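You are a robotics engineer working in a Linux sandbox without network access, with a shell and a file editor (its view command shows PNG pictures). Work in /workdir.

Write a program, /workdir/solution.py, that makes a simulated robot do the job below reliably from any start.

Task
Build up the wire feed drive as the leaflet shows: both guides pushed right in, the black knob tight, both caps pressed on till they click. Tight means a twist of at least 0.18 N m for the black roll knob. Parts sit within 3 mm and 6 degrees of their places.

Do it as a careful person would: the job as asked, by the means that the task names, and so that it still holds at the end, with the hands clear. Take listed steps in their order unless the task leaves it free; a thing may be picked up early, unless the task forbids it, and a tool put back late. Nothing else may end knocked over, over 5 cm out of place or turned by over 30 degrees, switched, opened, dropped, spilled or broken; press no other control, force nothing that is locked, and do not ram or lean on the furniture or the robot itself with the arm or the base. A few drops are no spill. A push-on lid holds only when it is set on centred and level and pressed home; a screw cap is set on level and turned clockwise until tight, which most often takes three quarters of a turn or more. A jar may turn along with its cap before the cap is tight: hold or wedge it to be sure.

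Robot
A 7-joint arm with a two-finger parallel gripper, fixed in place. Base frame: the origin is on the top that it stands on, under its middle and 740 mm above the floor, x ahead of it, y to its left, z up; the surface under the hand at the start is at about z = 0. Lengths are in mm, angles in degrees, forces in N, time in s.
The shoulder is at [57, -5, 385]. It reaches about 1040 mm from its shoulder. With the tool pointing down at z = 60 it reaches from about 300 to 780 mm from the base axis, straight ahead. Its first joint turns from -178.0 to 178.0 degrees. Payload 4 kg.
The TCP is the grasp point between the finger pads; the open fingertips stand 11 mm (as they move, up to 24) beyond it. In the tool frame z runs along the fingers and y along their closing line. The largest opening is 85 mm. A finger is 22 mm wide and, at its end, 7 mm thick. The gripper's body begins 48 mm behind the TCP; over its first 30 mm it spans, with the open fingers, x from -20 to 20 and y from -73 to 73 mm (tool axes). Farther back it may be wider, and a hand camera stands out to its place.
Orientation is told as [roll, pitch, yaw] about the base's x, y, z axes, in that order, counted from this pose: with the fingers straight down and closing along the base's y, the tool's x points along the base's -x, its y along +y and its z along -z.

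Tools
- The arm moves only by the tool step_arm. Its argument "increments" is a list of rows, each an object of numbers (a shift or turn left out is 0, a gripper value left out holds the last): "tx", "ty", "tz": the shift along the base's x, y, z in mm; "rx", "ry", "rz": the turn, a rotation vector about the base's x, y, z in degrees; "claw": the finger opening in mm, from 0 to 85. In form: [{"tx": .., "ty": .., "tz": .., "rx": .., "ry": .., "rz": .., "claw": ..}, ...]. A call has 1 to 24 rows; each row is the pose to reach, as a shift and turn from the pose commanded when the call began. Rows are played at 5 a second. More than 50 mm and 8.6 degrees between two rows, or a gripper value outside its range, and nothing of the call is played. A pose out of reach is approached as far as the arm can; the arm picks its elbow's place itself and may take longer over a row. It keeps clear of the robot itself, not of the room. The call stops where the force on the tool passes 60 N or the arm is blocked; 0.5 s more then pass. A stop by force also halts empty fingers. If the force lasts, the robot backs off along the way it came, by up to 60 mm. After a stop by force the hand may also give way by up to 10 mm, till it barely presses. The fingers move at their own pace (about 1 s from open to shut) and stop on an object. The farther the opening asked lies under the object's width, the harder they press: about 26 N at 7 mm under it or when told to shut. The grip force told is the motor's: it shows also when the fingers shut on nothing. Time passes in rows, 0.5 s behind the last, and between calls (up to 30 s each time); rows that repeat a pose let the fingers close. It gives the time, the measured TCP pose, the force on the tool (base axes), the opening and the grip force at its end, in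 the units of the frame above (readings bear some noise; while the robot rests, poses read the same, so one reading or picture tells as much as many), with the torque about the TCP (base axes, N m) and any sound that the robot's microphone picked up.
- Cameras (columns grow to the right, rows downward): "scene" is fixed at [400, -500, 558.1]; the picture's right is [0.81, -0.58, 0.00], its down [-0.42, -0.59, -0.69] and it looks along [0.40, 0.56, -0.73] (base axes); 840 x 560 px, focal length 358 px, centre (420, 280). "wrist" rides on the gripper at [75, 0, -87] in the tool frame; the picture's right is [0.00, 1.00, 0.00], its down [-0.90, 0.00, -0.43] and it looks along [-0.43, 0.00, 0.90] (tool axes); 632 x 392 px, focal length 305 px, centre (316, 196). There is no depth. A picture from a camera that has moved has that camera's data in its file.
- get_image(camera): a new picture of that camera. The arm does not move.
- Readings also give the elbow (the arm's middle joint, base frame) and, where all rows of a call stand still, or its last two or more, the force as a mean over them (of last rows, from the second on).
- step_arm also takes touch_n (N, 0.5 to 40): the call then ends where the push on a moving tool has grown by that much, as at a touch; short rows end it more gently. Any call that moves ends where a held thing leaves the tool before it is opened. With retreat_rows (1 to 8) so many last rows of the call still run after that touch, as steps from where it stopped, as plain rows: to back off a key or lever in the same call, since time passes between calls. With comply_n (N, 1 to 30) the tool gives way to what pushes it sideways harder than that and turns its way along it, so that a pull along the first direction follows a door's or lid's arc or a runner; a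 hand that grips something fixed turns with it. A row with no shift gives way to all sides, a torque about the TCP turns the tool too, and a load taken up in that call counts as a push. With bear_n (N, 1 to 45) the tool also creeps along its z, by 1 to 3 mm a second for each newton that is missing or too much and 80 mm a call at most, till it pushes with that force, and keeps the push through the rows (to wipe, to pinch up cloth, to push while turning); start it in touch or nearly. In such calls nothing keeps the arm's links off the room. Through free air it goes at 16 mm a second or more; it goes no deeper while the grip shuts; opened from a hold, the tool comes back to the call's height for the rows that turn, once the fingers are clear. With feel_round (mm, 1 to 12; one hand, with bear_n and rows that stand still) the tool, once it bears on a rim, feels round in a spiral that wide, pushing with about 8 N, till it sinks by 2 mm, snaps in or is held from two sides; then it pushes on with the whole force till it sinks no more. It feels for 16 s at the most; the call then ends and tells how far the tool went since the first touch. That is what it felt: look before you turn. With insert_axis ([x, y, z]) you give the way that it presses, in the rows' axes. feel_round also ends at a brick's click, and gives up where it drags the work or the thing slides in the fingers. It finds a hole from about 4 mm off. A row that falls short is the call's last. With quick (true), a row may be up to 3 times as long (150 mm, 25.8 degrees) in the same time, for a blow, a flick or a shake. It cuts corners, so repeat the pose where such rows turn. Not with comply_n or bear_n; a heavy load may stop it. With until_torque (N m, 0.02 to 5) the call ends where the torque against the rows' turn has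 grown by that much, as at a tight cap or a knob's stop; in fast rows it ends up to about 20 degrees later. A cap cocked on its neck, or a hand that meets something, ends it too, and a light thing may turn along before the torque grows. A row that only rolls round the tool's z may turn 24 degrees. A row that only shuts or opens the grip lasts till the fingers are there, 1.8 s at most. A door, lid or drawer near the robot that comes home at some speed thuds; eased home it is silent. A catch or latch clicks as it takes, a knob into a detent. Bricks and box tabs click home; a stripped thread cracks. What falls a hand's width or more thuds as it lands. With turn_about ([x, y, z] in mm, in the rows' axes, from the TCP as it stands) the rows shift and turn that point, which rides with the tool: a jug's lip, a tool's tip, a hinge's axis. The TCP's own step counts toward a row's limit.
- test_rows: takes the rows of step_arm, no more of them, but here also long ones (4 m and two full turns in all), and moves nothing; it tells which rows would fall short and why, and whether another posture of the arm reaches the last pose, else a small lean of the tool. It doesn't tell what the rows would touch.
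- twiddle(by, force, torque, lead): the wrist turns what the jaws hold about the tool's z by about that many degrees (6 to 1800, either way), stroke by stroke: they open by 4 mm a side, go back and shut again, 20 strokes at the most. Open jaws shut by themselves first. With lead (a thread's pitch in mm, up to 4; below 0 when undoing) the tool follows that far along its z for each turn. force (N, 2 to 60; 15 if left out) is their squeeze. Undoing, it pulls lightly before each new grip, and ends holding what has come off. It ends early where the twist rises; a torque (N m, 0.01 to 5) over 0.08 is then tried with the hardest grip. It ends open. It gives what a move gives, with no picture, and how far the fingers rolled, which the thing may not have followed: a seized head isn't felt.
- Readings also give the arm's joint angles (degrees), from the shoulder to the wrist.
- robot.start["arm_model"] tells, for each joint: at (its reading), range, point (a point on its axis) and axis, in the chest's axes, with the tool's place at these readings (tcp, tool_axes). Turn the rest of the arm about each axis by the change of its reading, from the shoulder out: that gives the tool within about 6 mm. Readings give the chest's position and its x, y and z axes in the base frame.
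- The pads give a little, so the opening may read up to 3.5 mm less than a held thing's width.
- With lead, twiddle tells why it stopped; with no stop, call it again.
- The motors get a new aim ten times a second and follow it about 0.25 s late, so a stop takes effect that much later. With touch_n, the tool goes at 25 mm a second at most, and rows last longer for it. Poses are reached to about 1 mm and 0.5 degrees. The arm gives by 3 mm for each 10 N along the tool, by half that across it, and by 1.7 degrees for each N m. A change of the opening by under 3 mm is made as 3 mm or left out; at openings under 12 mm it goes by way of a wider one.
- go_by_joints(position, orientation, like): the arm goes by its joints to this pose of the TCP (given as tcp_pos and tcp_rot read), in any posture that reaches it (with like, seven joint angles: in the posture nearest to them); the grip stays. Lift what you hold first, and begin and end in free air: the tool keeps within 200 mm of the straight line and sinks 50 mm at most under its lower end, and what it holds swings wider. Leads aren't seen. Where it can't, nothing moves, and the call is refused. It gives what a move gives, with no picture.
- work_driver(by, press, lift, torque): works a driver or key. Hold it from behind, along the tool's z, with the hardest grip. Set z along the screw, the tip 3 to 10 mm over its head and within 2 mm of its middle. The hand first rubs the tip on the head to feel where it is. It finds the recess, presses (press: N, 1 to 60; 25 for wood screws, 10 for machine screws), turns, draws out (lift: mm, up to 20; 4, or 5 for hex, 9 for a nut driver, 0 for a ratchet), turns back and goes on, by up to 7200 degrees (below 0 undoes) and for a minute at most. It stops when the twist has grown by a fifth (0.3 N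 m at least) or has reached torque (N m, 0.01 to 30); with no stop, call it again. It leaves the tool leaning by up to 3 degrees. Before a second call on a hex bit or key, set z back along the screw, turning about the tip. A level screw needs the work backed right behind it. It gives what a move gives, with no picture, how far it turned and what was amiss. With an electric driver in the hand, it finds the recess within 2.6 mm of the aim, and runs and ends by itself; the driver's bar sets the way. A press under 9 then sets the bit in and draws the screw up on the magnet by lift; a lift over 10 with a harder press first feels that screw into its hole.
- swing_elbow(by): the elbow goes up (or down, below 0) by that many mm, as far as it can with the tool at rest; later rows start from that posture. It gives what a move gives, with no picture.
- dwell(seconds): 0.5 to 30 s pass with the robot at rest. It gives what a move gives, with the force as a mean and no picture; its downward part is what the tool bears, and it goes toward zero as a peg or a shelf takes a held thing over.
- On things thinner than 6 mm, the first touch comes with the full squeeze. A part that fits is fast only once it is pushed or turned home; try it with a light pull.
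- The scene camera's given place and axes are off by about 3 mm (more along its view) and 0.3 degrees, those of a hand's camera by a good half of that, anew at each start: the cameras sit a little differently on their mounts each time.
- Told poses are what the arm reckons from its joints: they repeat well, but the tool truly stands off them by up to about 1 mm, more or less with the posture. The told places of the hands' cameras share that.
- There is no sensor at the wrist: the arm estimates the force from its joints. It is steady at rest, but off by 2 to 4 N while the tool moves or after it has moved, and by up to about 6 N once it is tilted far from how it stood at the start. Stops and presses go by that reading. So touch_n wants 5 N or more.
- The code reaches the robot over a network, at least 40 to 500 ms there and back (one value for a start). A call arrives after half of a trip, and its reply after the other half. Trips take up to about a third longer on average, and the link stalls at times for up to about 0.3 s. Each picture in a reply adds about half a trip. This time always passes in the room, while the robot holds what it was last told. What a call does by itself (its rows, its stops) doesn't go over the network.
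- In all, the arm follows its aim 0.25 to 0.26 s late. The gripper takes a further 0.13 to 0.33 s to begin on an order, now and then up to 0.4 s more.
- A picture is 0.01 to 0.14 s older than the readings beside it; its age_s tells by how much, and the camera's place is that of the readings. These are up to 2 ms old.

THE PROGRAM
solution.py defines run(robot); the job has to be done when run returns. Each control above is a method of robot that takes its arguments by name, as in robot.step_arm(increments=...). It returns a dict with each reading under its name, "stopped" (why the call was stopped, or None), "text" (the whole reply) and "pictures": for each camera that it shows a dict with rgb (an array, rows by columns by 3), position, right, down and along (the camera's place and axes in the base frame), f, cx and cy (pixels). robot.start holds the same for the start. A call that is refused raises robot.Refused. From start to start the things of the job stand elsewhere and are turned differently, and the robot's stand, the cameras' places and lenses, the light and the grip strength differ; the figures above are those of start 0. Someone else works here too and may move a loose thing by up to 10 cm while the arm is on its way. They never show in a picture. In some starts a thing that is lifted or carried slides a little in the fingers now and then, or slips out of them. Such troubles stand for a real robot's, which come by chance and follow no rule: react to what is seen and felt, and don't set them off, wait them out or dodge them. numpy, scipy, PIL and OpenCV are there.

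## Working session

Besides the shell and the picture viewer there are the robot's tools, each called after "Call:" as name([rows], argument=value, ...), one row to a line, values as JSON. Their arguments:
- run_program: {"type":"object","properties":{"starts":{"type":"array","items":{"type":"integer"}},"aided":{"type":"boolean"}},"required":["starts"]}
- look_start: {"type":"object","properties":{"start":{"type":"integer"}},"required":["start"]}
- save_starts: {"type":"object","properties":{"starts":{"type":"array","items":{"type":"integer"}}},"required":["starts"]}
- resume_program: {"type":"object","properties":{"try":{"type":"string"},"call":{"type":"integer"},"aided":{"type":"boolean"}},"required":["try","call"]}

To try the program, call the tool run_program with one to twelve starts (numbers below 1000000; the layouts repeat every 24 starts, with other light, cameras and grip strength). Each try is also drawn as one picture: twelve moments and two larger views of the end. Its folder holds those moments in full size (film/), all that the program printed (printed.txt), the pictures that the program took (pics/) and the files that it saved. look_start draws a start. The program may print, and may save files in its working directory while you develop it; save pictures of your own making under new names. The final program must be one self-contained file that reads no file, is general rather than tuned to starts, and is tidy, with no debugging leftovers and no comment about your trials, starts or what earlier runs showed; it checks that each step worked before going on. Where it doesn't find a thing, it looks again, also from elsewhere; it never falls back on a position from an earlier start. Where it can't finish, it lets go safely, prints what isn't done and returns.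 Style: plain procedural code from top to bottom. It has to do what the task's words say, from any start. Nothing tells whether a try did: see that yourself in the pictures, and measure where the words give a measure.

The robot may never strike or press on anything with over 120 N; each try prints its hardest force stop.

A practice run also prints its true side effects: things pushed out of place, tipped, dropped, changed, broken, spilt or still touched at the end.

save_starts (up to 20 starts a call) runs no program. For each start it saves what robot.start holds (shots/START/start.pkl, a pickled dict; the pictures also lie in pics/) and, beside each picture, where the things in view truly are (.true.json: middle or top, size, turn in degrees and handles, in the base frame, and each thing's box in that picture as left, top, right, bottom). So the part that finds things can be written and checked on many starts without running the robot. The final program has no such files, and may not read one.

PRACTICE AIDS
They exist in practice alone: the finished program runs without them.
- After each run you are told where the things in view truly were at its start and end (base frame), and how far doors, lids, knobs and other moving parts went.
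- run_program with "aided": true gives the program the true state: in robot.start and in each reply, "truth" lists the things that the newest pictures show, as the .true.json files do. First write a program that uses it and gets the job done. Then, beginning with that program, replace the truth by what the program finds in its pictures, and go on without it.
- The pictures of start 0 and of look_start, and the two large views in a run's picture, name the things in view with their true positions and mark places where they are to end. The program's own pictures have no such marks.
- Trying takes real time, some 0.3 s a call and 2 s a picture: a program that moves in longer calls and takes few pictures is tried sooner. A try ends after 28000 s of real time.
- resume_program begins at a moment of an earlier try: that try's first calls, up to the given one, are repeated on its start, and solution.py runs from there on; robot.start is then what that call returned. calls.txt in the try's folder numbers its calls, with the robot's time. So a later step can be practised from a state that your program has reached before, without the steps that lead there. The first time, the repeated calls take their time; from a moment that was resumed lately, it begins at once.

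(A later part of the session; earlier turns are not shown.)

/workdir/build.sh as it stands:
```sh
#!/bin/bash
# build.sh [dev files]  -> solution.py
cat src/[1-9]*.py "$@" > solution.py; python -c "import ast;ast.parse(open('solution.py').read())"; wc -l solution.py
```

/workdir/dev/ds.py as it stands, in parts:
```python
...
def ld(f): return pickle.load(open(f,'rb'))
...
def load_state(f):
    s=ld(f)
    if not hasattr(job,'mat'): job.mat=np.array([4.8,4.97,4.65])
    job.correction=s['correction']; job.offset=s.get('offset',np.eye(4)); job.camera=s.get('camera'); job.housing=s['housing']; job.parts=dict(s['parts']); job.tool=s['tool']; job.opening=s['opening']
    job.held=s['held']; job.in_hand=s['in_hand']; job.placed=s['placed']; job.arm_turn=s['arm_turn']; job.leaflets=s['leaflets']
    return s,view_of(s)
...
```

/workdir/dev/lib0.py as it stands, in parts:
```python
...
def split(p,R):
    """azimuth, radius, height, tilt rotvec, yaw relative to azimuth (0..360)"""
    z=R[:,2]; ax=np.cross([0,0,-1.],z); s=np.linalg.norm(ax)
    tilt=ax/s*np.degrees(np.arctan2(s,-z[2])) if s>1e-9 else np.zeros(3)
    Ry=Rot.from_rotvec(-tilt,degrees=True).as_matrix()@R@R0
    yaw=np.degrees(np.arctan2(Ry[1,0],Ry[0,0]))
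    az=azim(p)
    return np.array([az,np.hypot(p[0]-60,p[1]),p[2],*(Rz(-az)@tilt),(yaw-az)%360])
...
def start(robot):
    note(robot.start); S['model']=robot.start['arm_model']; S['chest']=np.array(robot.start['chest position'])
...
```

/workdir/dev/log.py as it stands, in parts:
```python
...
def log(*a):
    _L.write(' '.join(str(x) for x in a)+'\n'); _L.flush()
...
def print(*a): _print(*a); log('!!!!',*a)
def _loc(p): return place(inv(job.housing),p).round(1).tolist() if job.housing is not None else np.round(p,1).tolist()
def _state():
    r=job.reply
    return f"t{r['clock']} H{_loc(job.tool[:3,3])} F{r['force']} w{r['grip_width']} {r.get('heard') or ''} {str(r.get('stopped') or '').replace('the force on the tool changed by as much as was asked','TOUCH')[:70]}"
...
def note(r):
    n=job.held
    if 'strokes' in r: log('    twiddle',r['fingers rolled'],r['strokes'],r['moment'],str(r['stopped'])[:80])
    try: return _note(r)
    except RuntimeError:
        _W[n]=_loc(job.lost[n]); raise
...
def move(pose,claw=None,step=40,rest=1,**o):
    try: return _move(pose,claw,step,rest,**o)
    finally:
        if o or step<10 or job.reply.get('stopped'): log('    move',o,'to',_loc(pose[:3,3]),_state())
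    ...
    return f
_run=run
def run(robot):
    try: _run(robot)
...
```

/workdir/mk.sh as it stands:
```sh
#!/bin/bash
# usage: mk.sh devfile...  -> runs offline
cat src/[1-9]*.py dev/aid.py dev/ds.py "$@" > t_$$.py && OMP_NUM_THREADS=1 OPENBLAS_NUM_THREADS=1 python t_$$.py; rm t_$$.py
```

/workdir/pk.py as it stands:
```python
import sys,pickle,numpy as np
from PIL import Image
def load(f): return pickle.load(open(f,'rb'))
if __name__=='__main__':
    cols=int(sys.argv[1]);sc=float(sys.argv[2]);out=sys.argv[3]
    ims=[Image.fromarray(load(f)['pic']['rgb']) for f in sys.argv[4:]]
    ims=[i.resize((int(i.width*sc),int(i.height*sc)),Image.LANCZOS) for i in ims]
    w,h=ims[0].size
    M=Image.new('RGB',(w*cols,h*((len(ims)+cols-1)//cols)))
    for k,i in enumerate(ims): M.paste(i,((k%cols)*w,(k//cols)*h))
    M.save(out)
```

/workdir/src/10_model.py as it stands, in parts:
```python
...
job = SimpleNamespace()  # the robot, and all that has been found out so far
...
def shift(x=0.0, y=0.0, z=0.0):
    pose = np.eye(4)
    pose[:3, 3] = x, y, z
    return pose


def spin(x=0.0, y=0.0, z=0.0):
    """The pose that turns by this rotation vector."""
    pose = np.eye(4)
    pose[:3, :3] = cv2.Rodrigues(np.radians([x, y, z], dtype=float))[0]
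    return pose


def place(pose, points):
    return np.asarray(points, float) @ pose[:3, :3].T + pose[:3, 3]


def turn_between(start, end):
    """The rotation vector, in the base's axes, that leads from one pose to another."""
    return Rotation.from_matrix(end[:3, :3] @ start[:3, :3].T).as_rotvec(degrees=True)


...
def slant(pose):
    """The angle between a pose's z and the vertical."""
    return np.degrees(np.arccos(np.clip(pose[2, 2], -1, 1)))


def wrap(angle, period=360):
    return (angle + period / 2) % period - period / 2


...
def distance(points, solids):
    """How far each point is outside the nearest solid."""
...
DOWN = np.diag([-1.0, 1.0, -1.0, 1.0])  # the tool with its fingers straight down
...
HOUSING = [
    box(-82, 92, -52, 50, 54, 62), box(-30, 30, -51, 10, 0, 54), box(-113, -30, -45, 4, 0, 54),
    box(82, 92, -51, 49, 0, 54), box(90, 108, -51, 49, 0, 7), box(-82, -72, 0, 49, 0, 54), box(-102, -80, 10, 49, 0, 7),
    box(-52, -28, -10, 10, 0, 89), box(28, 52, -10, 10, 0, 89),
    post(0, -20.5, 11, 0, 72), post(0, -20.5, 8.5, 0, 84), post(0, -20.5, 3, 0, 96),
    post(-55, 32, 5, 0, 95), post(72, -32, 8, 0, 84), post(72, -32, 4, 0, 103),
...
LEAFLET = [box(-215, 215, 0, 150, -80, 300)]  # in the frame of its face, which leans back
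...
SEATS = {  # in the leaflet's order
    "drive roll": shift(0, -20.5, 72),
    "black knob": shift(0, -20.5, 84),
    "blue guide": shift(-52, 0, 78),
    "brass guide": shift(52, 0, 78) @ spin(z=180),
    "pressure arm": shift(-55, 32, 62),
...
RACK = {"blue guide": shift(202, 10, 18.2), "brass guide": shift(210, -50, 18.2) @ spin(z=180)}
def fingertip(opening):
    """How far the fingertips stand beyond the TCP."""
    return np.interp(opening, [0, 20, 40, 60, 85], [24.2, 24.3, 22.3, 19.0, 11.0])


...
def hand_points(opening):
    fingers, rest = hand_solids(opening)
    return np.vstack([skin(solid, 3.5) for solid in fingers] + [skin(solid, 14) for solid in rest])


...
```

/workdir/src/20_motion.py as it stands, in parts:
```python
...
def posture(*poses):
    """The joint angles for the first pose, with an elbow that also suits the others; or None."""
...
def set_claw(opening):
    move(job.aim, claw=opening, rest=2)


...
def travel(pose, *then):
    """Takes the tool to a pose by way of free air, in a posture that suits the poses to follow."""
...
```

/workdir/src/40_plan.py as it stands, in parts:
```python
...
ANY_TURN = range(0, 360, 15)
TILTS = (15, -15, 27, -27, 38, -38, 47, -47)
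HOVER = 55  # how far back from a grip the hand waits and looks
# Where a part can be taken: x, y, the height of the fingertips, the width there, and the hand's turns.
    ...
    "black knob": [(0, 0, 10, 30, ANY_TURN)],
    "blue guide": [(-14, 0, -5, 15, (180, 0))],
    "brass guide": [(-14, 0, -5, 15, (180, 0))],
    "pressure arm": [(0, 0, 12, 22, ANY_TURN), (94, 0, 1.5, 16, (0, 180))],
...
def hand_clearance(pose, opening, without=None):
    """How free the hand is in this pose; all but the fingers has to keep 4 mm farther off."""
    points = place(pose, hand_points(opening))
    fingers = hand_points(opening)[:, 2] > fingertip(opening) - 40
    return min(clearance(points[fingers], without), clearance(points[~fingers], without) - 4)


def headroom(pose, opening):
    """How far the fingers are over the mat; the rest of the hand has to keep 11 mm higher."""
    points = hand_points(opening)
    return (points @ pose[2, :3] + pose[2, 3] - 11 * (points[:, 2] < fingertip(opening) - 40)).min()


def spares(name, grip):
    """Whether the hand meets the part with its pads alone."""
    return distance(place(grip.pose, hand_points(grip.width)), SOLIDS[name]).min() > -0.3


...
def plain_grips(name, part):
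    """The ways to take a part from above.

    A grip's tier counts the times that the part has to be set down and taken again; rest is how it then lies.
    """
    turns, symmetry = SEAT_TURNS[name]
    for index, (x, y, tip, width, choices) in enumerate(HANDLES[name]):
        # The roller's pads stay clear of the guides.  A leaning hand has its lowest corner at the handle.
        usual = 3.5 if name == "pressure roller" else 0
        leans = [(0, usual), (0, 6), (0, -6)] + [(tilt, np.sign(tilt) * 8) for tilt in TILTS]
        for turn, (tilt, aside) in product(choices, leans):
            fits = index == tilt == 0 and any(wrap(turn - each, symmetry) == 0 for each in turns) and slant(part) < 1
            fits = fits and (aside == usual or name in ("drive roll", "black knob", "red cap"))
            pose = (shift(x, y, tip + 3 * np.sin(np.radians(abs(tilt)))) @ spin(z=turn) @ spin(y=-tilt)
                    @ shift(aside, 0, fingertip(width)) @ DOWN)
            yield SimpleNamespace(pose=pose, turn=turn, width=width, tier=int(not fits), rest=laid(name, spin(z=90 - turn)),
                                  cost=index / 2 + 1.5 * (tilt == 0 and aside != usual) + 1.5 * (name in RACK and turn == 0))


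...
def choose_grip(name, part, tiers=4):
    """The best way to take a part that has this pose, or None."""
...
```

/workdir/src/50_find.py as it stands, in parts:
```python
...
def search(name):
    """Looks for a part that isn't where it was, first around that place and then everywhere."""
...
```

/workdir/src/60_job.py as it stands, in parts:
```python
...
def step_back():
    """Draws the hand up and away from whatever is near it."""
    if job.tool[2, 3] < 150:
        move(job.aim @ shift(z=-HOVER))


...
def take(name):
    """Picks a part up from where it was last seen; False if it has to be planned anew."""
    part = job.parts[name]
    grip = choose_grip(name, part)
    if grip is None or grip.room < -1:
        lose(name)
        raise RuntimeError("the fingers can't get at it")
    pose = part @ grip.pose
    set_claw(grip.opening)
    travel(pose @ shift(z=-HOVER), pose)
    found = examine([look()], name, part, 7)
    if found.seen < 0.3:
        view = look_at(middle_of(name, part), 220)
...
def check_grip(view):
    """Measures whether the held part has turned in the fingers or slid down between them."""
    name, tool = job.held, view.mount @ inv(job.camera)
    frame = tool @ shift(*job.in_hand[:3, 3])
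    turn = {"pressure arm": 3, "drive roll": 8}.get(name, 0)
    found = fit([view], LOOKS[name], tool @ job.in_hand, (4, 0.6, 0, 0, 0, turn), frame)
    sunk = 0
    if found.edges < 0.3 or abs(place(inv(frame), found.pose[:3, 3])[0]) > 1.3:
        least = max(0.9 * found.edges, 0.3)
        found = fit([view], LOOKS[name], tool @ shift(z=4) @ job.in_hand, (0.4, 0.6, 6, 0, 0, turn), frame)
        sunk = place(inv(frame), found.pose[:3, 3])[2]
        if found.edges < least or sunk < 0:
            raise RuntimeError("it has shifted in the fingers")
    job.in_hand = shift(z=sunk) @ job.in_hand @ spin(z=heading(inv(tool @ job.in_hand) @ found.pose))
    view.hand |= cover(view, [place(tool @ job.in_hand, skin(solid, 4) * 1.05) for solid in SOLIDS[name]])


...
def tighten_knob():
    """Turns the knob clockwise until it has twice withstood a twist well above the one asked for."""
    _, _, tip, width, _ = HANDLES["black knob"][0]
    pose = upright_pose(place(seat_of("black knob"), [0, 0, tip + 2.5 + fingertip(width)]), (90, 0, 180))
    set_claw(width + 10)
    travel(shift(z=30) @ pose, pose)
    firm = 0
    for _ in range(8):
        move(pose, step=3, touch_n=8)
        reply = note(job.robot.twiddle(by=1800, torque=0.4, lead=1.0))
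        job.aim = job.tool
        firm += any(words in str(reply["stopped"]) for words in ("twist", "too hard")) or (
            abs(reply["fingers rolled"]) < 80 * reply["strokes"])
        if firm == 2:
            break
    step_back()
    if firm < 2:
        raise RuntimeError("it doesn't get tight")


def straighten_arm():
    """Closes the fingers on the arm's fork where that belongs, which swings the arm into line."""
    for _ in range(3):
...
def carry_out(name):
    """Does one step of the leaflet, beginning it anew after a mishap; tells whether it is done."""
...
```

View /workdir/v/a.png

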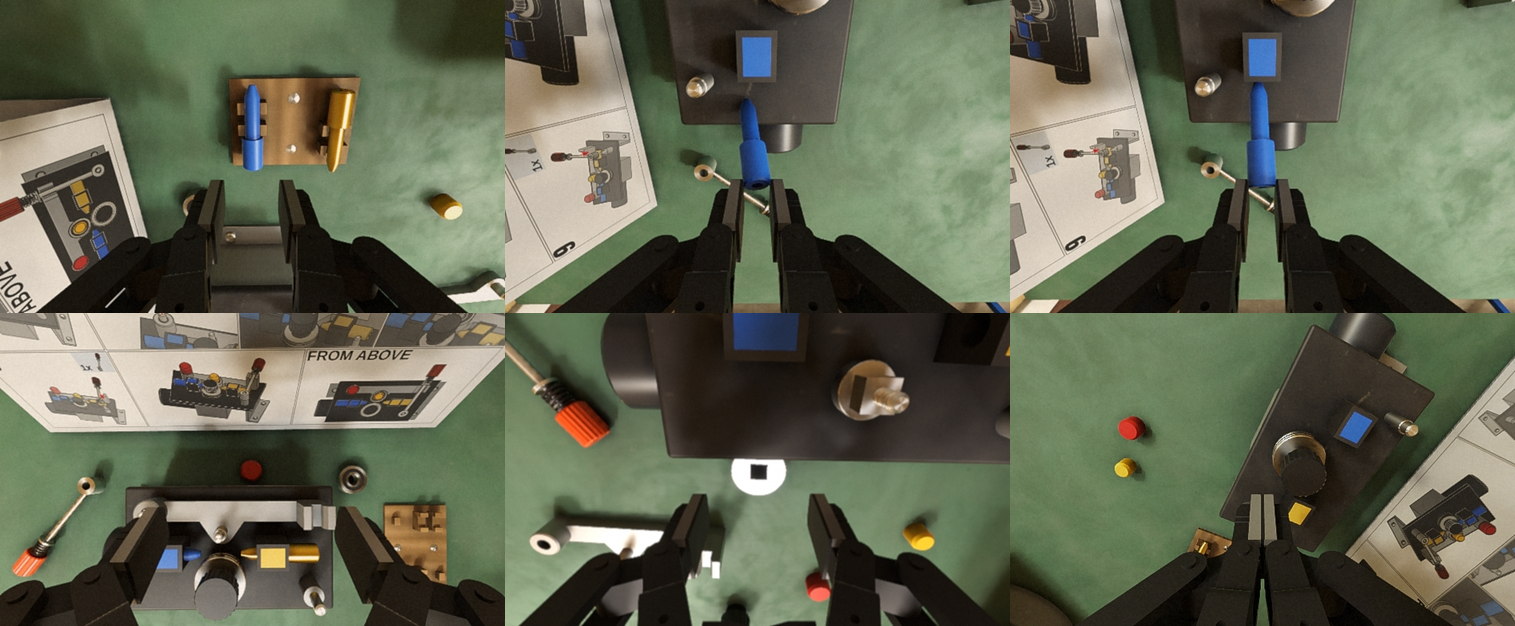

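```bash
cd /workdir && cat dev/plan_test.py | head -12; cat > dev/t15.py <<'EOF'
st=ld('shots/32/start.pkl') if os.path.exists('shots/32/start.pkl') else ld(glob.glob('shots/*/start.pkl')[0])
job.arm_model=st['arm_model']; job.chest=st['chest position']; job.reply=st
s,v=load_state('runs/023_start32/p041.pkl'); name='red cap'; part=job.housing@shift(23.8,65.5,0)
print({n:place(inv(job.housing),p[:3,3]).round().tolist() for n,p in job.parts.items()})
for g in plain_grips(name,part):
    if g.turn in (90,270):
        P=part@g.pose
        r=[hand_clearance(P@shift(z=-b),29,name) for b in (0,25,55)]
        pts=place(P,hand_points(29)); H=place(inv(job.housing),pts)
        d=distance(H,HOUSING); l=distance(place(inv(job.leaflets[1]),pts),LEAFLET)
        if min(r)>-6: print(g.turn,g.tier,round(slant(P@DOWN)),np.round(r,1),'house %.1f'%d.min(),hand_points(29)[d.argmin()].round(),'leaf %.1f'%l.min(),'head %.1f'%headroom(P,22),spares(name,g),posture(P@shift(z=-HOVER),P))
EOF
./mk.sh dev/t15.py
```

```text
import pickle,json,time,types
for i in range(24):
    st=pickle.load(open(f'shots/{i}/start.pkl','rb')); begin(types.SimpleNamespace(start=st))
    th=sum((json.load(open(f'shots/{i}/pics/000_{f}.true.json'))['things'] for f in ('scene','wrist')),[])
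    job.parts=true_poses(th); job.housing=H=true_housing(job.parts); job.leaflets=true_leaflets({t['name']:t for t in th}.values())
    out=[]; t0=time.time()
    for n in SEATS:
        g=choose_grip(n)
        if g is None: out.append(n+' NONE')
        elif not g.fits or g.room<4:
            tilt=np.degrees(np.arccos(-g.pose[2,2]))
            out.append(f"{n} fits={g.fits} w{g.width} tilt{tilt:.0f} room{g.room:.1f} gap{(g.opening-g.width)/2}")
{'tensioner': [-146.0, 50.0, 0.0], 'pressure roller': [133.0, 56.0, 0.0], 'yellow cap': [129.0, -159.0, 0.0], 'drive roll': [-0.0, -21.0, 73.0], 'black knob': [0.0, -21.0, 84.0], 'blue guide': [-52.0, 0.0, 78.0], 'brass guide': [52.0, 0.0, 78.0], 'pressure arm': [-55.0, 32.0, 62.0]}
90 0 0 [-3.4  4.9  7.5] house 1.5 [ 20. -61. -34.] leaf 24.0 head 1.6 True [ 52.13684724  50.68936695   0.          95.49834064   0.00753775  33.7979122  127.75273988]
90 1 15 [-3.2  9.3 11.6] house 0.8 [ 20.  14. -21.] leaf 15.3 head 1.6 True [ 45.06335453  56.5493206    0.          82.35908979 -13.36113156  52.53617441 144.03836459]
```

```bash
cd /workdir && cat > dev/x5.py <<'EOF'
def run(robot):
    job.robot=robot; job.held=None; job.clicked=False
    note(robot.start); job.aim=pose=job.tool
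    def show(tag):
        r=job.reply; print(tag,r['clock'],r['tcp_pos'],r['tcp_rot'],np.round(r['joint angles']).tolist(),r['grip_width'],r.get('fingers rolled'),r.get('strokes'),str(r['stopped'])[:70],r.get("joints allow a turn about the tool's z of"))
    show('start')
    for k in range(2):
        note(robot.twiddle(by=1800,torque=0.4,lead=1.0)); job.aim=job.tool; show('tw')
        print(job.reply['text'][:400] if k else '')
        move(pose,step=3,touch_n=8); show('mv')
EOF
./build.sh dev/x5.py
```

```text
1342 solution.py
```

Call:
resume_program(try="023_start27", call=71)

```text
start 27: the program ran to its end; ended at 318 s after 4 calls; force stops 0; side effects: none; picture: runs/024_start27/film.png
truly, at the start (base frame, mm): square-bored drive roll middle [661.0, 426.0, 6.0], turned -55.0 degrees; pressure arm middle [763.0, 343.0, 20.0], turned 80.0 degrees; pressure roller middle [606.0, 322.0, 6.0], turned 98.0 degrees; blue inlet guide middle [437.0, 6.0, 18.0], turned 135.0 degrees; brass outlet guide middle [397.0, 51.0, 18.0], turned -45.0 degrees; orange-knobbed tensioner middle [534.0, 393.0, 10.0], turned 148.0 degrees; black roll knob middle [472.0, 215.0, 12.0], turned -101.0 degrees; red pivot cap middle [405.0, 230.0, 8.0], turned -114.0 degrees; yellow axle cap middle [372.0, 193.0, 8.0], turned 156.0 degrees; feed drive leaflet middle [712.0, -23.0, 133.0], turned -135.0 degrees; torch leaflet middle [335.0, -363.0, 133.0], turned -135.0 degrees; light switch rocker middle [874.0, -25.0, 453.0], turned to 7.0 degrees (shut -7.0, open 7.0); red tray middle [269.0, -85.0, 12.0], turned -135.0 degrees
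truly, at the end (base frame, mm): square-bored drive roll middle [562.0, 173.0, 78.0], turned -136.0 degrees; pressure arm middle [763.0, 343.0, 20.0], turned 80.0 degrees; pressure roller middle [606.0, 322.0, 6.0], turned 98.0 degrees; blue inlet guide middle [437.0, 6.0, 18.0], turned 135.0 degrees; brass outlet guide middle [397.0, 51.0, 18.0], turned -45.0 degrees; orange-knobbed tensioner middle [534.0, 393.0, 10.0], turned 148.0 degrees; black roll knob middle [562.0, 173.0, 97.0], turned -51.0 degrees; red pivot cap middle [405.0, 230.0, 8.0], turned -114.0 degrees; yellow axle cap middle [372.0, 193.0, 8.0], turned 156.0 degrees; feed drive leaflet middle [712.0, -23.0, 133.0], turned -135.0 degrees; red tray middle [269.0, -85.0, 12.0], turned -135.0 degrees
truly, parts that move: light switch rocker turns from -7 (shut) to 7 (open) degrees: 7 at the start, 7 to 7 on the way, 7 at the end
start 185.5 [561.8, 173.4, 120.0] [0.0, 0.0, -45.0] [19.0, 49.0, -0.0, 88.0, 0.0, 43.0, 116.0] 40.1 None None None [340.0, -100.0]
tw 252.9 [562.4, 173.4, 117.3] [-0.3, -0.5, 4.6] [45.0, 57.0, 46.0, 90.0, -48.0, 54.0, -158.0] 43.9 1030.0 6 None None

mv 255.7 [560.8, 174.9, 118.9] [0.2, -0.2, -28.7] [57.0, 90.0, 100.0, 90.0, -90.0, 100.0, -175.0] 43.9 None None None [0.0, -350.0]
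tw 315.8 [562.7, 173.5, 118.1] [0.0, 0.0, -8.8] [46.0, 58.0, 50.0, 89.0, -50.0, 57.0, -170.0] 43.9 700.0 5 None None
clock: 315.8
tcp_pos: [562.7, 173.5, 118.1]
tcp_rot: [0.0, 0.0, -8.8]
force: [0.0, -1.9, 0.9]
mean force: [-0.04, -1.93, 0.96]
moment: [0.21, 0.23, -0.17]
grip_width: 43.9
grip_force: 0.1
joint angles: [46.2, 58.1, 49.6, 89.4, -50.5, 57.0, -169.8]
elbow: [315.1, 254.2, 603.1]
chest position: [-0.0, 0.1, 384.9]
chest axes: [[1.0, 0.0, 0.0], [0.0, 1.0, 0.0], [0.0, 0.0, 1.0]]
fingers rolled: 700.0
st
mv 318.1 [562.2, 173.3, 118.6] [-0.1, 0.1, -28.7] [57.0, 86.0, 96.0, 90.0, -86.0, 96.0, -175.0] 43.9 None None None [0.0, -350.0]
```

```bash
cd /workdir && python - <<'EOF'
s=open('src/60_job.py').read()
s=s.replace('''    set_claw(width + 10)
    travel(shift(z=30) @ pose, pose)
    firm = 0
    for _ in range(8):
        move(pose, step=3, touch_n=8)
        reply = note(job.robot.twiddle(by=1800, torque=0.4, lead=1.0))
        job.aim = job.tool
        firm += any(words in str(reply["stopped"]) for words in ("twist", "too hard")) or (
            abs(reply["fingers rolled"]) < 80 * reply["strokes"])
        if firm == 2:
            break
    step_back()
    if firm < 2:
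        raise RuntimeError("it doesn't get tight")
''','''    firm = 0
    for _ in range(8):
        set_claw(width + 10)
        travel(shift(z=35) @ pose, pose)
        move(pose, step=3, touch_n=8)
        reply = note(job.robot.twiddle(by=1800, torque=0.4, lead=1.0))
        job.aim = job.tool
        step_back()
        if "nothing" in str(reply["stopped"]):
            raise RuntimeError("the fingers didn't close on it")
        stalled = abs(reply["fingers rolled"]) < 80 * reply["strokes"]
        firm += stalled or "twist" in str(reply["stopped"]) or "too hard" in str(reply["stopped"])
        if firm == 2:
            return
    raise RuntimeError("it doesn't get tight")
''')
s=s.replace('''    sunk = 0
    if found.edges < 0.3 or abs(place(inv(frame), found.pose[:3, 3])[0]) > 1.3:
        least = max(0.9 * found.edges, 0.3)
''','''    sunk = 0
    if found.edges < (0.35 if name == "black knob" else 0.45) or abs(place(inv(frame), found.pose[:3, 3])[0]) > 1.3:
        least = max(0.9 * found.edges, 0.5)
''')
s=s.replace("grip.room < -1:","grip.room < -4.5:")
open('src/60_job.py','w').write(s)

s=open('src/40_plan.py').read()
s=s.replace("TILTS = (15, -15, 27, -27, 38, -38, 47, -47)\n","""# How far the hand may lean, each with how far it is then shifted so that its lowest corner is near the handle.
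LEANS = [(side * tilt, side * aside) for side in (1, -1)
         for tilt, aside in ((0, 6), (10, -4), (15, 0), (15, 8), (22, 0), (27, 8), (38, 8), (47, 8))]
""")
s=s.replace('''        # The roller's pads stay clear of the guides.  A leaning hand has its lowest corner at the handle.
        usual = 3.5 if name == "pressure roller" else 0
        leans = [(0, usual), (0, 6), (0, -6)] + [(tilt, np.sign(tilt) * 8) for tilt in TILTS]
        for turn, (tilt, aside) in product(choices, leans):
            fits = index == tilt == 0 and any(wrap(turn - each, symmetry) == 0 for each in turns) and slant(part) < 1
            fits = fits and (aside == usual or name in ("drive roll", "black knob", "red cap"))
            pose = (shift(x, y, tip + 3 * np.sin(np.radians(abs(tilt)))) @ spin(z=turn) @ spin(y=-tilt)
                    @ shift(aside, 0, fingertip(width)) @ DOWN)
''','''        usual = 3.5 if name == "pressure roller" else 0  # this keeps the pads clear of the guides
        for turn, (tilt, aside) in product(choices, [(0, usual)] + LEANS):
            fits = (index == 0 or name in RACK) and tilt == 0 and slant(part) < 1
            fits = fits and any(wrap(turn - each, symmetry) == 0 for each in turns)
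            fits = fits and (aside == usual or name in ("drive roll", "black knob", "red cap"))
            rise = (11 * np.sign(tilt) - aside) * np.sin(np.radians(tilt))
            pose = shift(x, y, tip + rise) @ spin(z=turn) @ spin(y=-tilt) @ shift(aside, 0, fingertip(width)) @ DOWN
''')
s=s.replace('''    "blue guide": [(-14, 0, -5, 15, (180, 0))],
    "brass guide": [(-14, 0, -5, 15, (180, 0))],''','''    "blue guide": [(-14, 0, tip, 15, (180, 0)) for tip in (-8, -5.8)],
    "brass guide": [(-14, 0, tip, 15, (180, 0)) for tip in (-8, -5.8)],''')
open('src/40_plan.py','w').write(s)

s=open('dev/log.py').read()
s=s.replace("_run=run\n",'''_swing=swing
def swing(joints,pose,halvings=2):
    q0=np.round(job.reply['joint angles']).astype(int).tolist()
    try: return _swing(joints,pose,halvings)
    except RuntimeError:
        log('    swing FAILED from',q0,'to',joints.round().astype(int).tolist(),_loc(pose[:3,3]),'at',np.round(job.reply['joint angles']).astype(int).tolist(),turn_between(job.tool,pose).round(1),_state()); raise
    finally:
        if job.held: log('    swing',np.round(job.reply['joint angles']).astype(int).tolist(),_state())
_mount=mount; _S=[0]
def _save():
    _S[0]+=1; d=dict(vars(job)); d.pop('robot'); d['reply']={k:v for k,v in d['reply'].items() if k not in ('pictures','truth')}
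    d['survey']=[SimpleNamespace(mount=v.mount,focus=v.focus,middle=v.middle,hand=v.hand,colours={'mat':v.colours['mat']}) for v in job.survey]
    import zlib; open('state%02d.z'%_S[0],'wb').write(zlib.compress(pickle.dumps(d))); log('STATE',_S[0],'t',job.reply['clock'])
def mount(name):
    _save(); _mount(name)
_run=run
''')
open('dev/log.py','w').write(s)
EOF
cat > dev/mkresume.py <<'EOF'
# usage: mkresume.py run_dir state_no [extra dev files]
import sys,re,base64,subprocess
d,n=sys.argv[1],int(sys.argv[2]); t=float(re.search(r'STATE %d t (\S+)'%n,open(d+'/log.txt').read())[1])
calls=[l.split() for l in open(d+'/calls.txt') if l[0].isdigit()]
call=[c[0] for c in calls if abs(float(c[1])-t)<0.06 and 'get_image' not in c[3]][-1]
code='''
def _resume(robot):
    import zlib,base64
    vars(job).update(pickle.loads(zlib.decompress(base64.b64decode(%r))))
    job.robot=robot
def run(robot):
    _resume(robot)
    try:
        for name in list(SEATS)[len(job.placed):][:_COUNT]:
            if not carry_out(name) and name not in job.placed: break
    finally: log('END t%%.0f'%%job.reply['clock'])
_COUNT=9
'''%base64.b64encode(open(d+'/state%02d.z'%n,'rb').read())
open('dev/_resume.py','w').write(code)
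subprocess.run(['./build.sh','dev/log.py','dev/_resume.py',*sys.argv[3:]]); print('resume',d,'call',call)
EOF
cat > dev/t15.py <<'EOF'
st=ld('shots/0/start.pkl'); job.arm_model=st['arm_model']; job.chest=st['chest position']; job.reply=st
s,v=load_state('runs/023_start32/p041.pkl')
for name,part in (('red cap',job.housing@shift(23.8,65.5,0)),('blue guide',job.housing@RACK['blue guide'])):
    t=time.time(); g=choose_grip(name,part); print(g.turn,g.tier,slant(part@g.pose@DOWN),g.room,g.opening,g.pose[:3,3],time.time()-t)
EOF
./mk.sh dev/t15.py; ./build.sh dev/log.py
```

```text
90 1 10.000000000000012 3.8614157192903233 36 [ 0.          8.12415209 27.6439968 ] 15.021031856536865
180 0 0.0 6.274999999999995 29 [-14.      0.     18.475] 0.04971599578857422
1425 solution.py
```

Call:
run_program(starts=[32,44,46,47,33,35], aided=true)

```text
start 32: the program ran to its end; ended at 889 s after 309 calls; force stops 0; side effects: none; picture: runs/025_start32/film.png
truly, at the start (base frame, mm): square-bored drive roll middle [187.0, 606.0, 6.0], turned 92.0 degrees; pressure arm middle [59.0, 402.0, 20.0], turned 9.0 degrees; pressure roller middle [350.0, 287.0, 6.0], turned -144.0 degrees; blue inlet guide middle [305.0, 213.0, 18.0], turned -180.0 degrees; brass outlet guide middle [245.0, 217.0, 18.0], turned 0.0 degrees; orange-knobbed tensioner middle [304.0, 599.0, 10.0], turned 51.0 degrees; black roll knob middle [144.0, 473.0, 12.0], turned -63.0 degrees; red pivot cap middle [360.0, 396.0, 8.0], turned -150.0 degrees; yellow axle cap middle [136.0, 291.0, 8.0], turned -122.0 degrees; feed drive leaflet middle [501.0, 405.0, 133.0], turned -89.0 degrees
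truly, at the end (base frame, mm): square-bored drive roll middle [274.0, 420.0, 78.0], turned 0.0 degrees; pressure arm middle [319.0, 412.0, 82.0], turned -90.0 degrees; pressure roller middle [310.0, 420.0, 78.0], turned -114.0 degrees; blue inlet guide middle [295.0, 466.0, 78.0], turned -114.0 degrees; brass outlet guide middle [295.0, 374.0, 78.0], turned 0.0 degrees; orange-knobbed tensioner middle [304.0, 599.0, 10.0], turned 51.0 degrees; black roll knob middle [274.0, 420.0, 96.0], turned -112.0 degrees; red pivot cap middle [327.0, 475.0, 95.0], turned 15.0 degrees; yellow axle cap middle [112.0, 392.0, 9.0], turned -118.0 degrees; feed drive leaflet middle [501.0, 405.0, 133.0], turned -89.0 degrees
yellow cap: it slipped out of the fingers
yellow cap: no free way for the arm
yellow cap: no free way for the arm
yellow cap: no free way for the arm
yellow cap: no free way for the arm
yellow cap: no free way for the arm
yellow cap: no free way for the arm
Not done: yellow cap, tensioner.

start 44: the program ran to its end; ended at 799 s after 323 calls; force stops 0; side effects: none; picture: runs/025_start44/film.png
truly, at the start (base frame, mm): square-bored drive roll middle [210.0, 410.0, 6.0], turned -91.0 degrees; pressure arm middle [138.0, 513.0, 20.0], turned -93.0 degrees; pressure roller middle [376.0, 347.0, 6.0], turned 83.0 degrees; blue inlet guide middle [305.0, 163.0, 18.0], turned -180.0 degrees; brass outlet guide middle [245.0, 167.0, 18.0], turned 0.0 degrees; orange-knobbed tensioner middle [283.0, 556.0, 10.0], turned 125.0 degrees; black roll knob middle [39.0, 430.0, 12.0], turned 59.0 degrees; red pivot cap middle [86.0, 351.0, 8.0], turned 45.0 degrees; yellow axle cap middle [149.0, 273.0, 8.0], turned -53.0 degrees;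 feed drive leaflet middle [514.0, 337.0, 133.0], turned -90.0 degrees; light switch rocker middle [635.0, 450.0, 453.0], turned to 7.0 degrees (shut -7.0, open 7.0); red tray middle [250.0, -20.0, 12.0], turned -90.0 degrees; torch leaflet middle [494.0, -170.0, 133.0], turned -90.0 degrees
truly, at the end (base frame, mm): square-bored drive roll middle [274.0, 370.0, 78.0], turned 0.0 degrees; pressure arm middle [319.0, 362.0, 82.0], turned -90.0 degrees; pressure roller middle [310.0, 371.0, 78.0], turned 53.0 degrees; blue inlet guide middle [295.0, 416.0, 78.0], turned -107.0 degrees; brass outlet guide middle [295.0, 324.0, 78.0], turned -180.0 degrees; orange-knobbed tensioner middle [317.0, 298.0, 94.0], turned -90.0 degrees; black roll knob middle [274.0, 370.0, 96.0], turned 84.0 degrees; red pivot cap middle [327.0, 425.0, 95.0], turned 30.0 degrees; yellow axle cap middle [310.0, 370.0, 93.0], turned 22.0 degrees; feed drive leaflet middle [514.0, 337.0, 133.0], turned -90.0 degrees; red tray middle [250.0, -20.0, 12.0], turned -90.0 degrees; light switch rocker middle [635.0, 450.0, 453.0], turned to 7.0 degrees (shut -7.0, open 7.0); cream swirl ring middle [155.0, -60.0, 8.0], turned -90.0 degrees
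truly, parts that move: light switch rocker turns from -7 (shut) to 7 (open) degrees: 7 at the start, 7 to 7 on the way, 7 at the end
The wire feed drive is built up.

start 46: the program ran to its end; ended at 1670 s after 708 calls; force stops 0; side effects: none; picture: runs/025_start46/film.png
truly, at the start (base frame, mm): square-bored drive roll middle [518.0, -84.0, 6.0], turned -88.0 degrees; pressure arm middle [513.0, 362.0, 20.0], turned -99.0 degrees; pressure roller middle [675.0, 239.0, 6.0], turned -46.0 degrees; blue inlet guide middle [437.0, -65.0, 18.0], turned 135.0 degrees; brass outlet guide middle [397.0, -20.0, 18.0], turned -45.0 degrees; orange-knobbed tensioner middle [725.0, 309.0, 10.0], turned 1.0 degrees; black roll knob middle [595.0, 210.0, 12.0], turned 28.0 degrees; red pivot cap middle [523.0, 141.0, 8.0], turned -59.0 degrees; yellow axle cap middle [435.0, 208.0, 8.0], turned -110.0 degrees; feed drive leaflet middle [738.0, -73.0, 133.0], turned -135.0 degrees; light switch rocker middle [874.0, -96.0, 453.0], turned to 7.0 degrees (shut -7.0, open 7.0); red tray middle [269.0, -156.0, 12.0], turned -135.0 degrees; torch leaflet middle [335.0, -434.0, 133.0], turned -135.0 degrees
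truly, at the end (base frame, mm): square-bored drive roll middle [562.0, 102.0, 78.0], turned 45.0 degrees; pressure arm middle [587.0, 65.0, 82.0], turned -135.0 degrees; pressure roller middle [587.0, 78.0, 78.0], turned 0.0 degrees; blue inlet guide middle [609.0, 121.0, 78.0], turned -148.0 degrees; brass outlet guide middle [544.0, 56.0, 78.0], turned -45.0 degrees; orange-knobbed tensioner middle [567.0, 258.0, 10.0], turned -37.0 degrees; black roll knob middle [562.0, 103.0, 96.0], turned 42.0 degrees; red pivot cap middle [638.0, 105.0, 95.0], turned -28.0 degrees; yellow axle cap middle [587.0, 78.0, 93.0], turned -124.0 degrees; red tray middle [269.0, -156.0, 12.0], turned -135.0 degrees; feed drive leaflet middle [738.0, -73.0, 133.0], turned -135.0 degrees; torch leaflet middle [335.0, -434.0, 133.0], turned -135.0 degrees; cream swirl ring middle [173.0, -117.0, 8.0], turned -135.0 degrees
truly, parts that move: light switch rocker turns from -7 (shut) to 7 (open) degrees: 7 at the start, 7 to 7 on the way, 7 at the end; door lever turns from 0 (shut) to 40 (open) degrees: -0 at the start, -0 to -0 on the way, -0 at the end
tensioner: it slipped out of the fingers
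tensioner: it is nowhere to be seen
tensioner: it is nowhere to be seen
tensioner: it is nowhere to be seen
tensioner: it is nowhere to be seen
tensioner: it is nowhere to be seen
tensioner: it is nowhere to be seen
Not done: tensioner.

start 47: the program ran to its end; ended at 1537 s after 423 calls; force stops 0; side effects: none; picture: runs/025_start47/film.png
truly, at the start (base frame, mm): square-bored drive roll middle [445.0, 145.0, 6.0], turned -124.0 degrees; pressure arm middle [638.0, 250.0, 20.0], turned -180.0 degrees; pressure roller middle [364.0, 114.0, 6.0], turned 48.0 degrees; blue inlet guide middle [366.0, -65.0, 18.0], turned 135.0 degrees; brass outlet guide middle [327.0, -20.0, 18.0], turned -45.0 degrees; orange-knobbed tensioner middle [468.0, 343.0, 10.0], turned -9.0 degrees; black roll knob middle [504.0, 188.0, 12.0], turned 95.0 degrees; red pivot cap middle [394.0, 202.0, 8.0], turned -146.0 degrees; yellow axle cap middle [384.0, 21.0, 8.0], turned -65.0 degrees; feed drive leaflet middle [660.0, -42.0, 133.0], turned -138.0 degrees; light switch rocker middle [803.0, -96.0, 453.0], turned to 7.0 degrees (shut -7.0, open 7.0)
truly, at the end (base frame, mm): square-bored drive roll middle [491.0, 103.0, 78.0], turned 135.0 degrees; pressure arm middle [638.0, 250.0, 20.0], turned -180.0 degrees; pressure roller middle [364.0, 114.0, 6.0], turned 48.0 degrees; blue inlet guide middle [538.0, 121.0, 78.0], turned -151.0 degrees; brass outlet guide middle [327.0, -20.0, 18.0], turned -45.0 degrees; orange-knobbed tensioner middle [468.0, 343.0, 10.0], turned -9.0 degrees; black roll knob middle [491.0, 103.0, 96.0], turned -66.0 degrees; red pivot cap middle [394.0, 202.0, 8.0], turned -146.0 degrees; yellow axle cap middle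 [384.0, 21.0, 8.0], turned -65.0 degrees; red tray middle [198.0, -156.0, 12.0], turned -135.0 degrees; cream swirl ring middle [103.0, -117.0, 8.0], turned -135.0 degrees; feed drive leaflet middle [660.0, -42.0, 133.0], turned -138.0 degrees; torch leaflet middle [264.0, -434.0, 133.0], turned -135.0 degrees
truly, parts that move: light switch rocker turns from -7 (shut) to 7 (open) degrees: 7 at the start, 7 to 7 on the way, 7 at the end; door lever turns from 0 (shut) to 40 (open) degrees: -0 at the start, -0 to -0 on the way, -0 at the end
brass guide: it is nowhere to be seen
brass guide: it is nowhere to be seen
brass guide: it is nowhere to be seen
brass guide: it is nowhere to be seen
brass guide: it is nowhere to be seen
brass guide: it is nowhere to be seen
brass guide: it is nowhere to be seen
Not done: brass guide, pressure arm, red cap, pressure roller, yellow cap, tensioner.

start 33: the program ran to its end; ended at 983 s after 371 calls; force stops 0; side effects: none; picture: runs/025_start33/film.png
truly, at the start (base frame, mm): square-bored drive roll middle [209.0, 338.0, 6.0], turned 164.0 degrees; pressure arm middle [274.0, 590.0, 20.0], turned -89.0 degrees; pressure roller middle [407.0, 321.0, 6.0], turned -60.0 degrees; blue inlet guide middle [355.0, 263.0, 18.0], turned -180.0 degrees; brass outlet guide middle [295.0, 267.0, 18.0], turned 0.0 degrees; orange-knobbed tensioner middle [390.0, 725.0, 10.0], turned 130.0 degrees; black roll knob middle [146.0, 467.0, 12.0], turned -55.0 degrees; red pivot cap middle [253.0, 461.0, 8.0], turned -49.0 degrees; yellow axle cap middle [248.0, 396.0, 8.0], turned 144.0 degrees; torch leaflet middle [544.0, -70.0, 133.0], turned -90.0 degrees; red tray middle [300.0, 80.0, 12.0],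 turned -90.0 degrees
truly, at the end (base frame, mm): square-bored drive roll middle [324.0, 470.0, 78.0], turned 180.0 degrees; pressure arm middle [369.0, 462.0, 82.0], turned -90.0 degrees; pressure roller middle [360.0, 470.0, 78.0], turned -30.0 degrees; blue inlet guide middle [345.0, 516.0, 78.0], turned -93.0 degrees; brass outlet guide middle [345.0, 424.0, 78.0], turned -180.0 degrees; orange-knobbed tensioner middle [366.0, 398.0, 94.0], turned -90.0 degrees; black roll knob middle [324.0, 470.0, 96.0], turned -119.0 degrees; red pivot cap middle [377.0, 525.0, 95.0], turned -49.0 degrees; yellow axle cap middle [360.0, 470.0, 93.0], turned 112.0 degrees; feed drive leaflet middle [566.0, 466.0, 133.0], turned -91.0 degrees; red tray middle [300.0, 80.0, 12.0], turned -90.0 degrees; light switch rocker middle [685.0, 550.0, 453.0], turned to 7.0 degrees (shut -7.0, open 7.0); cream swirl ring middle [205.0, 40.0, 8.0], turned -90.0 degrees
truly, parts that move: light switch rocker turns from -7 (shut) to 7 (open) degrees: 7 at the start, 7 to 7 on the way, 7 at the end
drive roll: it slipped out of the fingers
pressure arm: it has shifted in the fingers
yellow cap: it has shifted in the fingers
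The wire feed drive is built up.

start 35: the program ran to its end; ended at 758 s after 131 calls; force stops 0; side effects: none; picture: runs/025_start35/film.png
truly, at the start (base frame, mm): square-bored drive roll middle [169.0, 672.0, 6.0], turned -5.0 degrees; pressure arm middle [214.0, 408.0, 20.0], turned -168.0 degrees; pressure roller middle [343.0, 564.0, 6.0], turned 143.0 degrees; blue inlet guide middle [355.0, 163.0, 18.0], turned -180.0 degrees; brass outlet guide middle [295.0, 167.0, 18.0], turned 0.0 degrees; orange-knobbed tensioner middle [65.0, 503.0, 10.0], turned 175.0 degrees; black roll knob middle [124.0, 314.0, 12.0], turned 104.0 degrees; red pivot cap middle [224.0, 261.0, 8.0], turned -29.0 degrees; yellow axle cap middle [193.0, 302.0, 8.0], turned -166.0 degrees; feed drive leaflet middle [517.0, 356.0, 133.0], turned -99.0 degrees; red tray middle [300.0, -20.0, 12.0], turned -90.0 degrees
truly, at the end (base frame, mm): square-bored drive roll middle [324.0, 370.0, 78.0], turned -180.0 degrees; pressure arm middle [214.0, 408.0, 20.0], turned -168.0 degrees; pressure roller middle [343.0, 564.0, 6.0], turned 143.0 degrees; blue inlet guide middle [355.0, 163.0, 18.0], turned -180.0 degrees; brass outlet guide middle [295.0, 167.0, 18.0], turned 0.0 degrees; orange-knobbed tensioner middle [65.0, 503.0, 10.0], turned 175.0 degrees; black roll knob middle [324.0, 370.0, 96.0], turned 146.0 degrees; red pivot cap middle [224.0, 261.0, 8.0], turned -29.0 degrees; yellow axle cap middle [193.0, 302.0, 8.0], turned -166.0 degrees; feed drive leaflet middle [517.0, 356.0, 133.0], turned -99.0 degrees; red tray middle [300.0, -20.0, 12.0], turned -90.0 degrees; cream swirl ring middle [205.0, -60.0, 8.0], turned -90.0 degrees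; copper torch nozzle middle [205.0, -125.0, 13.0], turned -90.0 degrees
blue guide: the fingers can't get at it
blue guide: the fingers can't get at it
blue guide: the fingers can't get at it
blue guide: the fingers can't get at it
blue guide: the fingers can't get at it
blue guide: the fingers can't get at it
blue guide: the fingers can't get at it
Not done: blue guide, brass guide, pressure arm, red cap, pressure roller, yellow cap, tensioner.
```

```bash
cd /workdir; echo == 32; grep -A22 -m1 "yellow cap: it slipped" runs/025_start32/log.txt | cut -c1-260; echo == 46; grep -B6 -A12 -m1 "tensioner: it slipped" runs/025_start46/log.txt | cut -c1-220; echo == 47; grep -m1 leaflets runs/025_start47/log.txt;  grep -A12 -m1 "MOUNT brass" runs/025_start47/log.txt | cut -c1-220; echo == 35; grep -m1 leaflets runs/025_start35/log.txt; grep -A4 -m1 "MOUNT blue" runs/025_start35/log.txt | cut -c1-220
```

```text
== 32
!!!! yellow cap: it slipped out of the fingers
STATE 9 t 774.0
MOUNT yellow cap t774 cpu48
STRAIGHTEN_ARM t774 cpu48
SEARCH yellow cap t774 cpu48
  look p046 t790.3 H[78.9, -118.9, 158.3] F[-0.9, -0.8, 1.3] w85.0  
  DROPPED yellow cap from [78.9, -89.3, 34.6] TRUE [74.0, -92.8, 9.0] tool[-40.4, -5.3, 146.1] yaw-161 tilt86
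  sightings yellow cap 1 [([76.5, -100.6, 8.5], 90, 'seen1.00 edges0.89 col1.00'), ([71.5, -85.6, 8.5], 90, 'seen1.00 edges0.83 col0.98'), ([66.5, -95.4, 8.5], 90, 'seen1.00 edges0.76 col0.99')] TRUE [74.0, -92.8, 9.0] tool[-40.4, -5.3, 146.1] yaw-161 tilt86
  look p047 t807.1 H[88.5, -127.2, 82.4] F[-0.5, 0.2, 1.3] w85.0  
  look p048 t808.2 H[88.4, -127.2, 82.4] F[-0.4, 0.2, 1.4] w85.0  
  sightings yellow cap 2 [([76.4, -100.4, 8.6], 90, 'seen1.00 edges0.75 col0.98'), ([71.9, -85.4, 8.6], 90, 'seen1.00 edges0.74 col0.97'), ([67.0, -95.1, 8.6], 90, 'seen1.00 edges0.65 col0.96')] TRUE [74.0, -92.8, 9.0] tool[-7.6, 0.3, 82.0] yaw-161 tilt86
TAKE yellow cap t808 cpu50
  grip tier=2 turn255 w18 tilt15 room12.1 open32 at [76.4, -100.4, 8.6] slant90
  look p049 t818.6 H[55.4, -100.0, 83.1] F[-0.6, 0.0, 0.9] w32.4  
  examine yellow cap seen1.00 edges0.69 col1.00 moved [-0.6  0. ] 0 TRUE [74.0, -92.8, 9.0] tool[-1.6, 0.3, 76.7] yaw-161 tilt86
    move {'touch_n': 8} to [69.4, -95.8, 30.1] t822.4 H[69.9, -96.3, 29.8] F[-1.2, -0.3, 2.6] w32.4  
SET_DOWN t826 cpu50
    swing [74, 46, 1, 120, -4, 14, -96] t837.7 H[57.6, -125.3, 64.4] F[-1.1, -0.2, 0.8] w17.6  
    swing [74, 46, 1, 120, -4, 14, -96] t838.5 H[57.6, -125.4, 60.7] F[-1.2, -0.5, 1.4] w17.6  
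    move {'touch_n': 6} to [57.4, -125.2, 26.0] t841.5 H[57.5, -125.3, 31.0] F[-0.5, -0.1, 2.1] w17.6  stopped in row 12: TOUCH; the commanded pose now lies on the row's lin
TAKE yellow cap t844 cpu52
  grip tier=1 turn75 w18 tilt35 room52.4 open32 at [60.0, -120.0, 9.0] slant90
  look p050 t851.8 H[35.9, -167.1, 74.5] F[-1.4, -1.4, -0.6] w32.0  
== 46
  look p042 t717.7 H[-120.7, -141.2, 84.1] F[-1.0, 1.6, -0.7] w20.0  
  examine tensioner seen1.00 edges0.58 col0.81 moved [ 0.3 -0.9] -0 TRUE [-137.8, -158.7, 9.9] tool[-24.4, -0.6, 74.2] yaw137 tilt0
    move {'touch_n': 8} to [-121.5, -141.3, 29.1] t722.0 H[-121.6, -141.4, 29.2] F[-0.2, 0.4, 0.3] w20.0  
PUT_ON_PIN tensioner t725 cpu33
    swing [27, 58, -3, 79, 3, 42, 104] t737.7 H[-121.4, -141.5, 64.6] F[-0.1, -0.4, -0.8] w6.0  
    swing FAILED from [27, 58, -3, 79, 3, 42, 104] to [28, 50, 0, 78, 0, 52, 107] [-121.6, -141.6, 151.3] at [28, 50, -2, 78, 1, 51, 106] [-0.2  0.2  0.2] t739.4 H[-121.8, -141.5, 147.3] F[0.0, -0.8, -0.4] w0.0  the held
!!!! tensioner: it slipped out of the fingers
STATE 10 t 739.4
MOUNT tensioner t739 cpu33
STRAIGHTEN_ARM t739 cpu33
SEARCH tensioner t739 cpu33
  look p043 t753.8 H[-122.3, -201.3, 158.2] F[0.1, -0.3, 1.0] w85.2  
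  DROPPED tensioner from [-122.0, -171.6, 118.0] TRUE [-114.4, -127.0, 9.9] tool[3.0, 8.3, 165.9] yaw98 tilt90
  sightings tensioner 1 [] TRUE [-114.4, -127.0, 9.9] tool[3.0, 8.3, 165.9] yaw98 tilt90
  look p044 t767.6 H[-121.9, -141.9, 198.3] F[-2.2, -1.0, -0.3] w85.2  
  sightings tensioner 1 [([-105.3, -177.6, 0.0], 0, 'seen1.00 edges0.48 col0.88'), ([-116.2, -180.1, 10.0], 90, 'seen1.00 edges0.46 col0.89')] TRUE [-114.4, -127.0, 9.9] tool[-94.3, -8.1, 163.7] yaw98 tilt90
  look p045 t781.1 H[-120.6, -105.6, 89.0] F[-0.8, -0.3, -2.1] w85.2  
  look p046 t782.4 H[-120.6, -105.6, 88.9] F[-1.1, -0.2, -2.1] w85.2  
  sightings tensioner 2 [] TRUE [-114.4, -127.0, 9.9] tool[-53.4, 5.7, 62.0] yaw98 tilt90
== 47
  leaflets [([-22.6, 103.3, 0.0], -3)] parts {'tensioner': [-109.4, -175.1], 'pressure arm': [-246.5, 30.0], 'blue guide': [201.3, 10.9], 'drive roll': [3.3, -82.2], 'pressure roller': [81.6, -116.6], 'red cap': [-1.4, -157.5], 'yellow cap': [134.5, -37.4], 'black knob': [-68.9, -71.4]}
MOUNT brass guide t510 cpu38
SEARCH brass guide t510 cpu38
  look p030 t515.8 H[-129.9, 9.8, 218.6] F[0.3, 0.8, 1.1] w85.2  
  look p031 t518.9 H[130.4, 9.4, 218.9] F[1.6, 0.3, 0.9] w85.2  
  look p032 t521.7 H[129.8, -160.6, 219.1] F[3.8, -0.2, 1.1] w85.2  
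  look p033 t537.1 H[224.4, -18.8, 96.4] F[2.0, -1.4, 0.4] w85.2  
  look p034 t552.2 H[194.4, -48.9, 96.7] F[0.7, 1.3, 0.0] w85.2  
  look p035 t557.2 H[-170.1, -161.0, 218.7] F[3.8, -1.0, -1.0] w85.2  
  look p036 t559.1 H[-170.3, -310.8, 218.2] F[0.6, -1.1, -0.2] w85.2  
  look p037 t562.5 H[130.0, -310.7, 219.0] F[2.4, 2.2, 0.1] w85.2  
  look p038 t578.8 H[270.0, -9.7, 219.2] F[0.7, 0.9, -2.6] w85.2  
  look p039 t594.2 H[-0.5, -190.3, 219.0] F[1.2, -1.2, -0.5] w85.2  
  look p040 t609.0 H[224.2, -19.4, 96.9] F[1.3, 0.8, 0.0] w85.2  
== 35
  leaflets [([-4.2, 75.6, 0.0], -9)] parts {'tensioner': [-186.4, -274.8], 'pressure arm': [-43.2, -67.1], 'blue guide': [201.2, 10.0], 'brass guide': [208.4, -49.3], 'drive roll': [-302.7, -175.1], 'pressure roller': [-193.4, -1.4], 'red cap': [109.1, -119.9], 'yellow cap': [67.7, -151.3], 'black knob': [54.6, -220.6]}
MOUNT blue guide t512 cpu19
TAKE blue guide t512 cpu19
  grip tier=1 turn180 w15 tilt15 room-4.9 open22 at [201.1, 9.9, 18.3] slant0
!!!! blue guide: the fingers can't get at it
STATE 4 t 511.9
```

```bash
cd /workdir && grep -A16 "look p050" runs/025_start32/log.txt | cut -c1-200 | head -24; python pk.py 3 0.85 v/a.png runs/025_start32/p04[79].pkl runs/025_start32/p050.pkl runs/025_start46/p045.pkl runs/025_start47/p03[13].pkl
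```

```text
  look p050 t851.8 H[35.9, -167.1, 74.5] F[-1.4, -1.4, -0.6] w32.0  
  examine yellow cap seen1.00 edges0.80 col0.99 moved [ 0.9 -0.3] 0 TRUE [57.0, -127.9, 9.0] tool[1.1, -1.3, 79.2] yaw-28 tilt90
    move {'touch_n': 8} to [51.1, -138.5, 29.7] t855.6 H[51.3, -138.5, 29.5] F[-1.4, -0.5, 1.5] w32.0  
SET_DOWN t859 cpu52
!!!! yellow cap: no free way for the arm
SET_DOWN t862 cpu55
!!!! yellow cap: no free way for the arm
SET_DOWN t866 cpu57
!!!! yellow cap: no free way for the arm
SET_DOWN t866 cpu59
!!!! yellow cap: no free way for the arm
SET_DOWN t866 cpu61
!!!! yellow cap: no free way for the arm
SET_DOWN t866 cpu63
!!!! yellow cap: no free way for the arm
SET_DOWN t866 cpu65
    move {'touch_n': 6} to [21.1, -194.0, -0.5] t882.6 H[21.7, -193.9, 29.5] F[-1.5, -0.9, 3.0] w17.6  stopped in row 14: TOUCH; the commanded pose now lies on the row's lin
```

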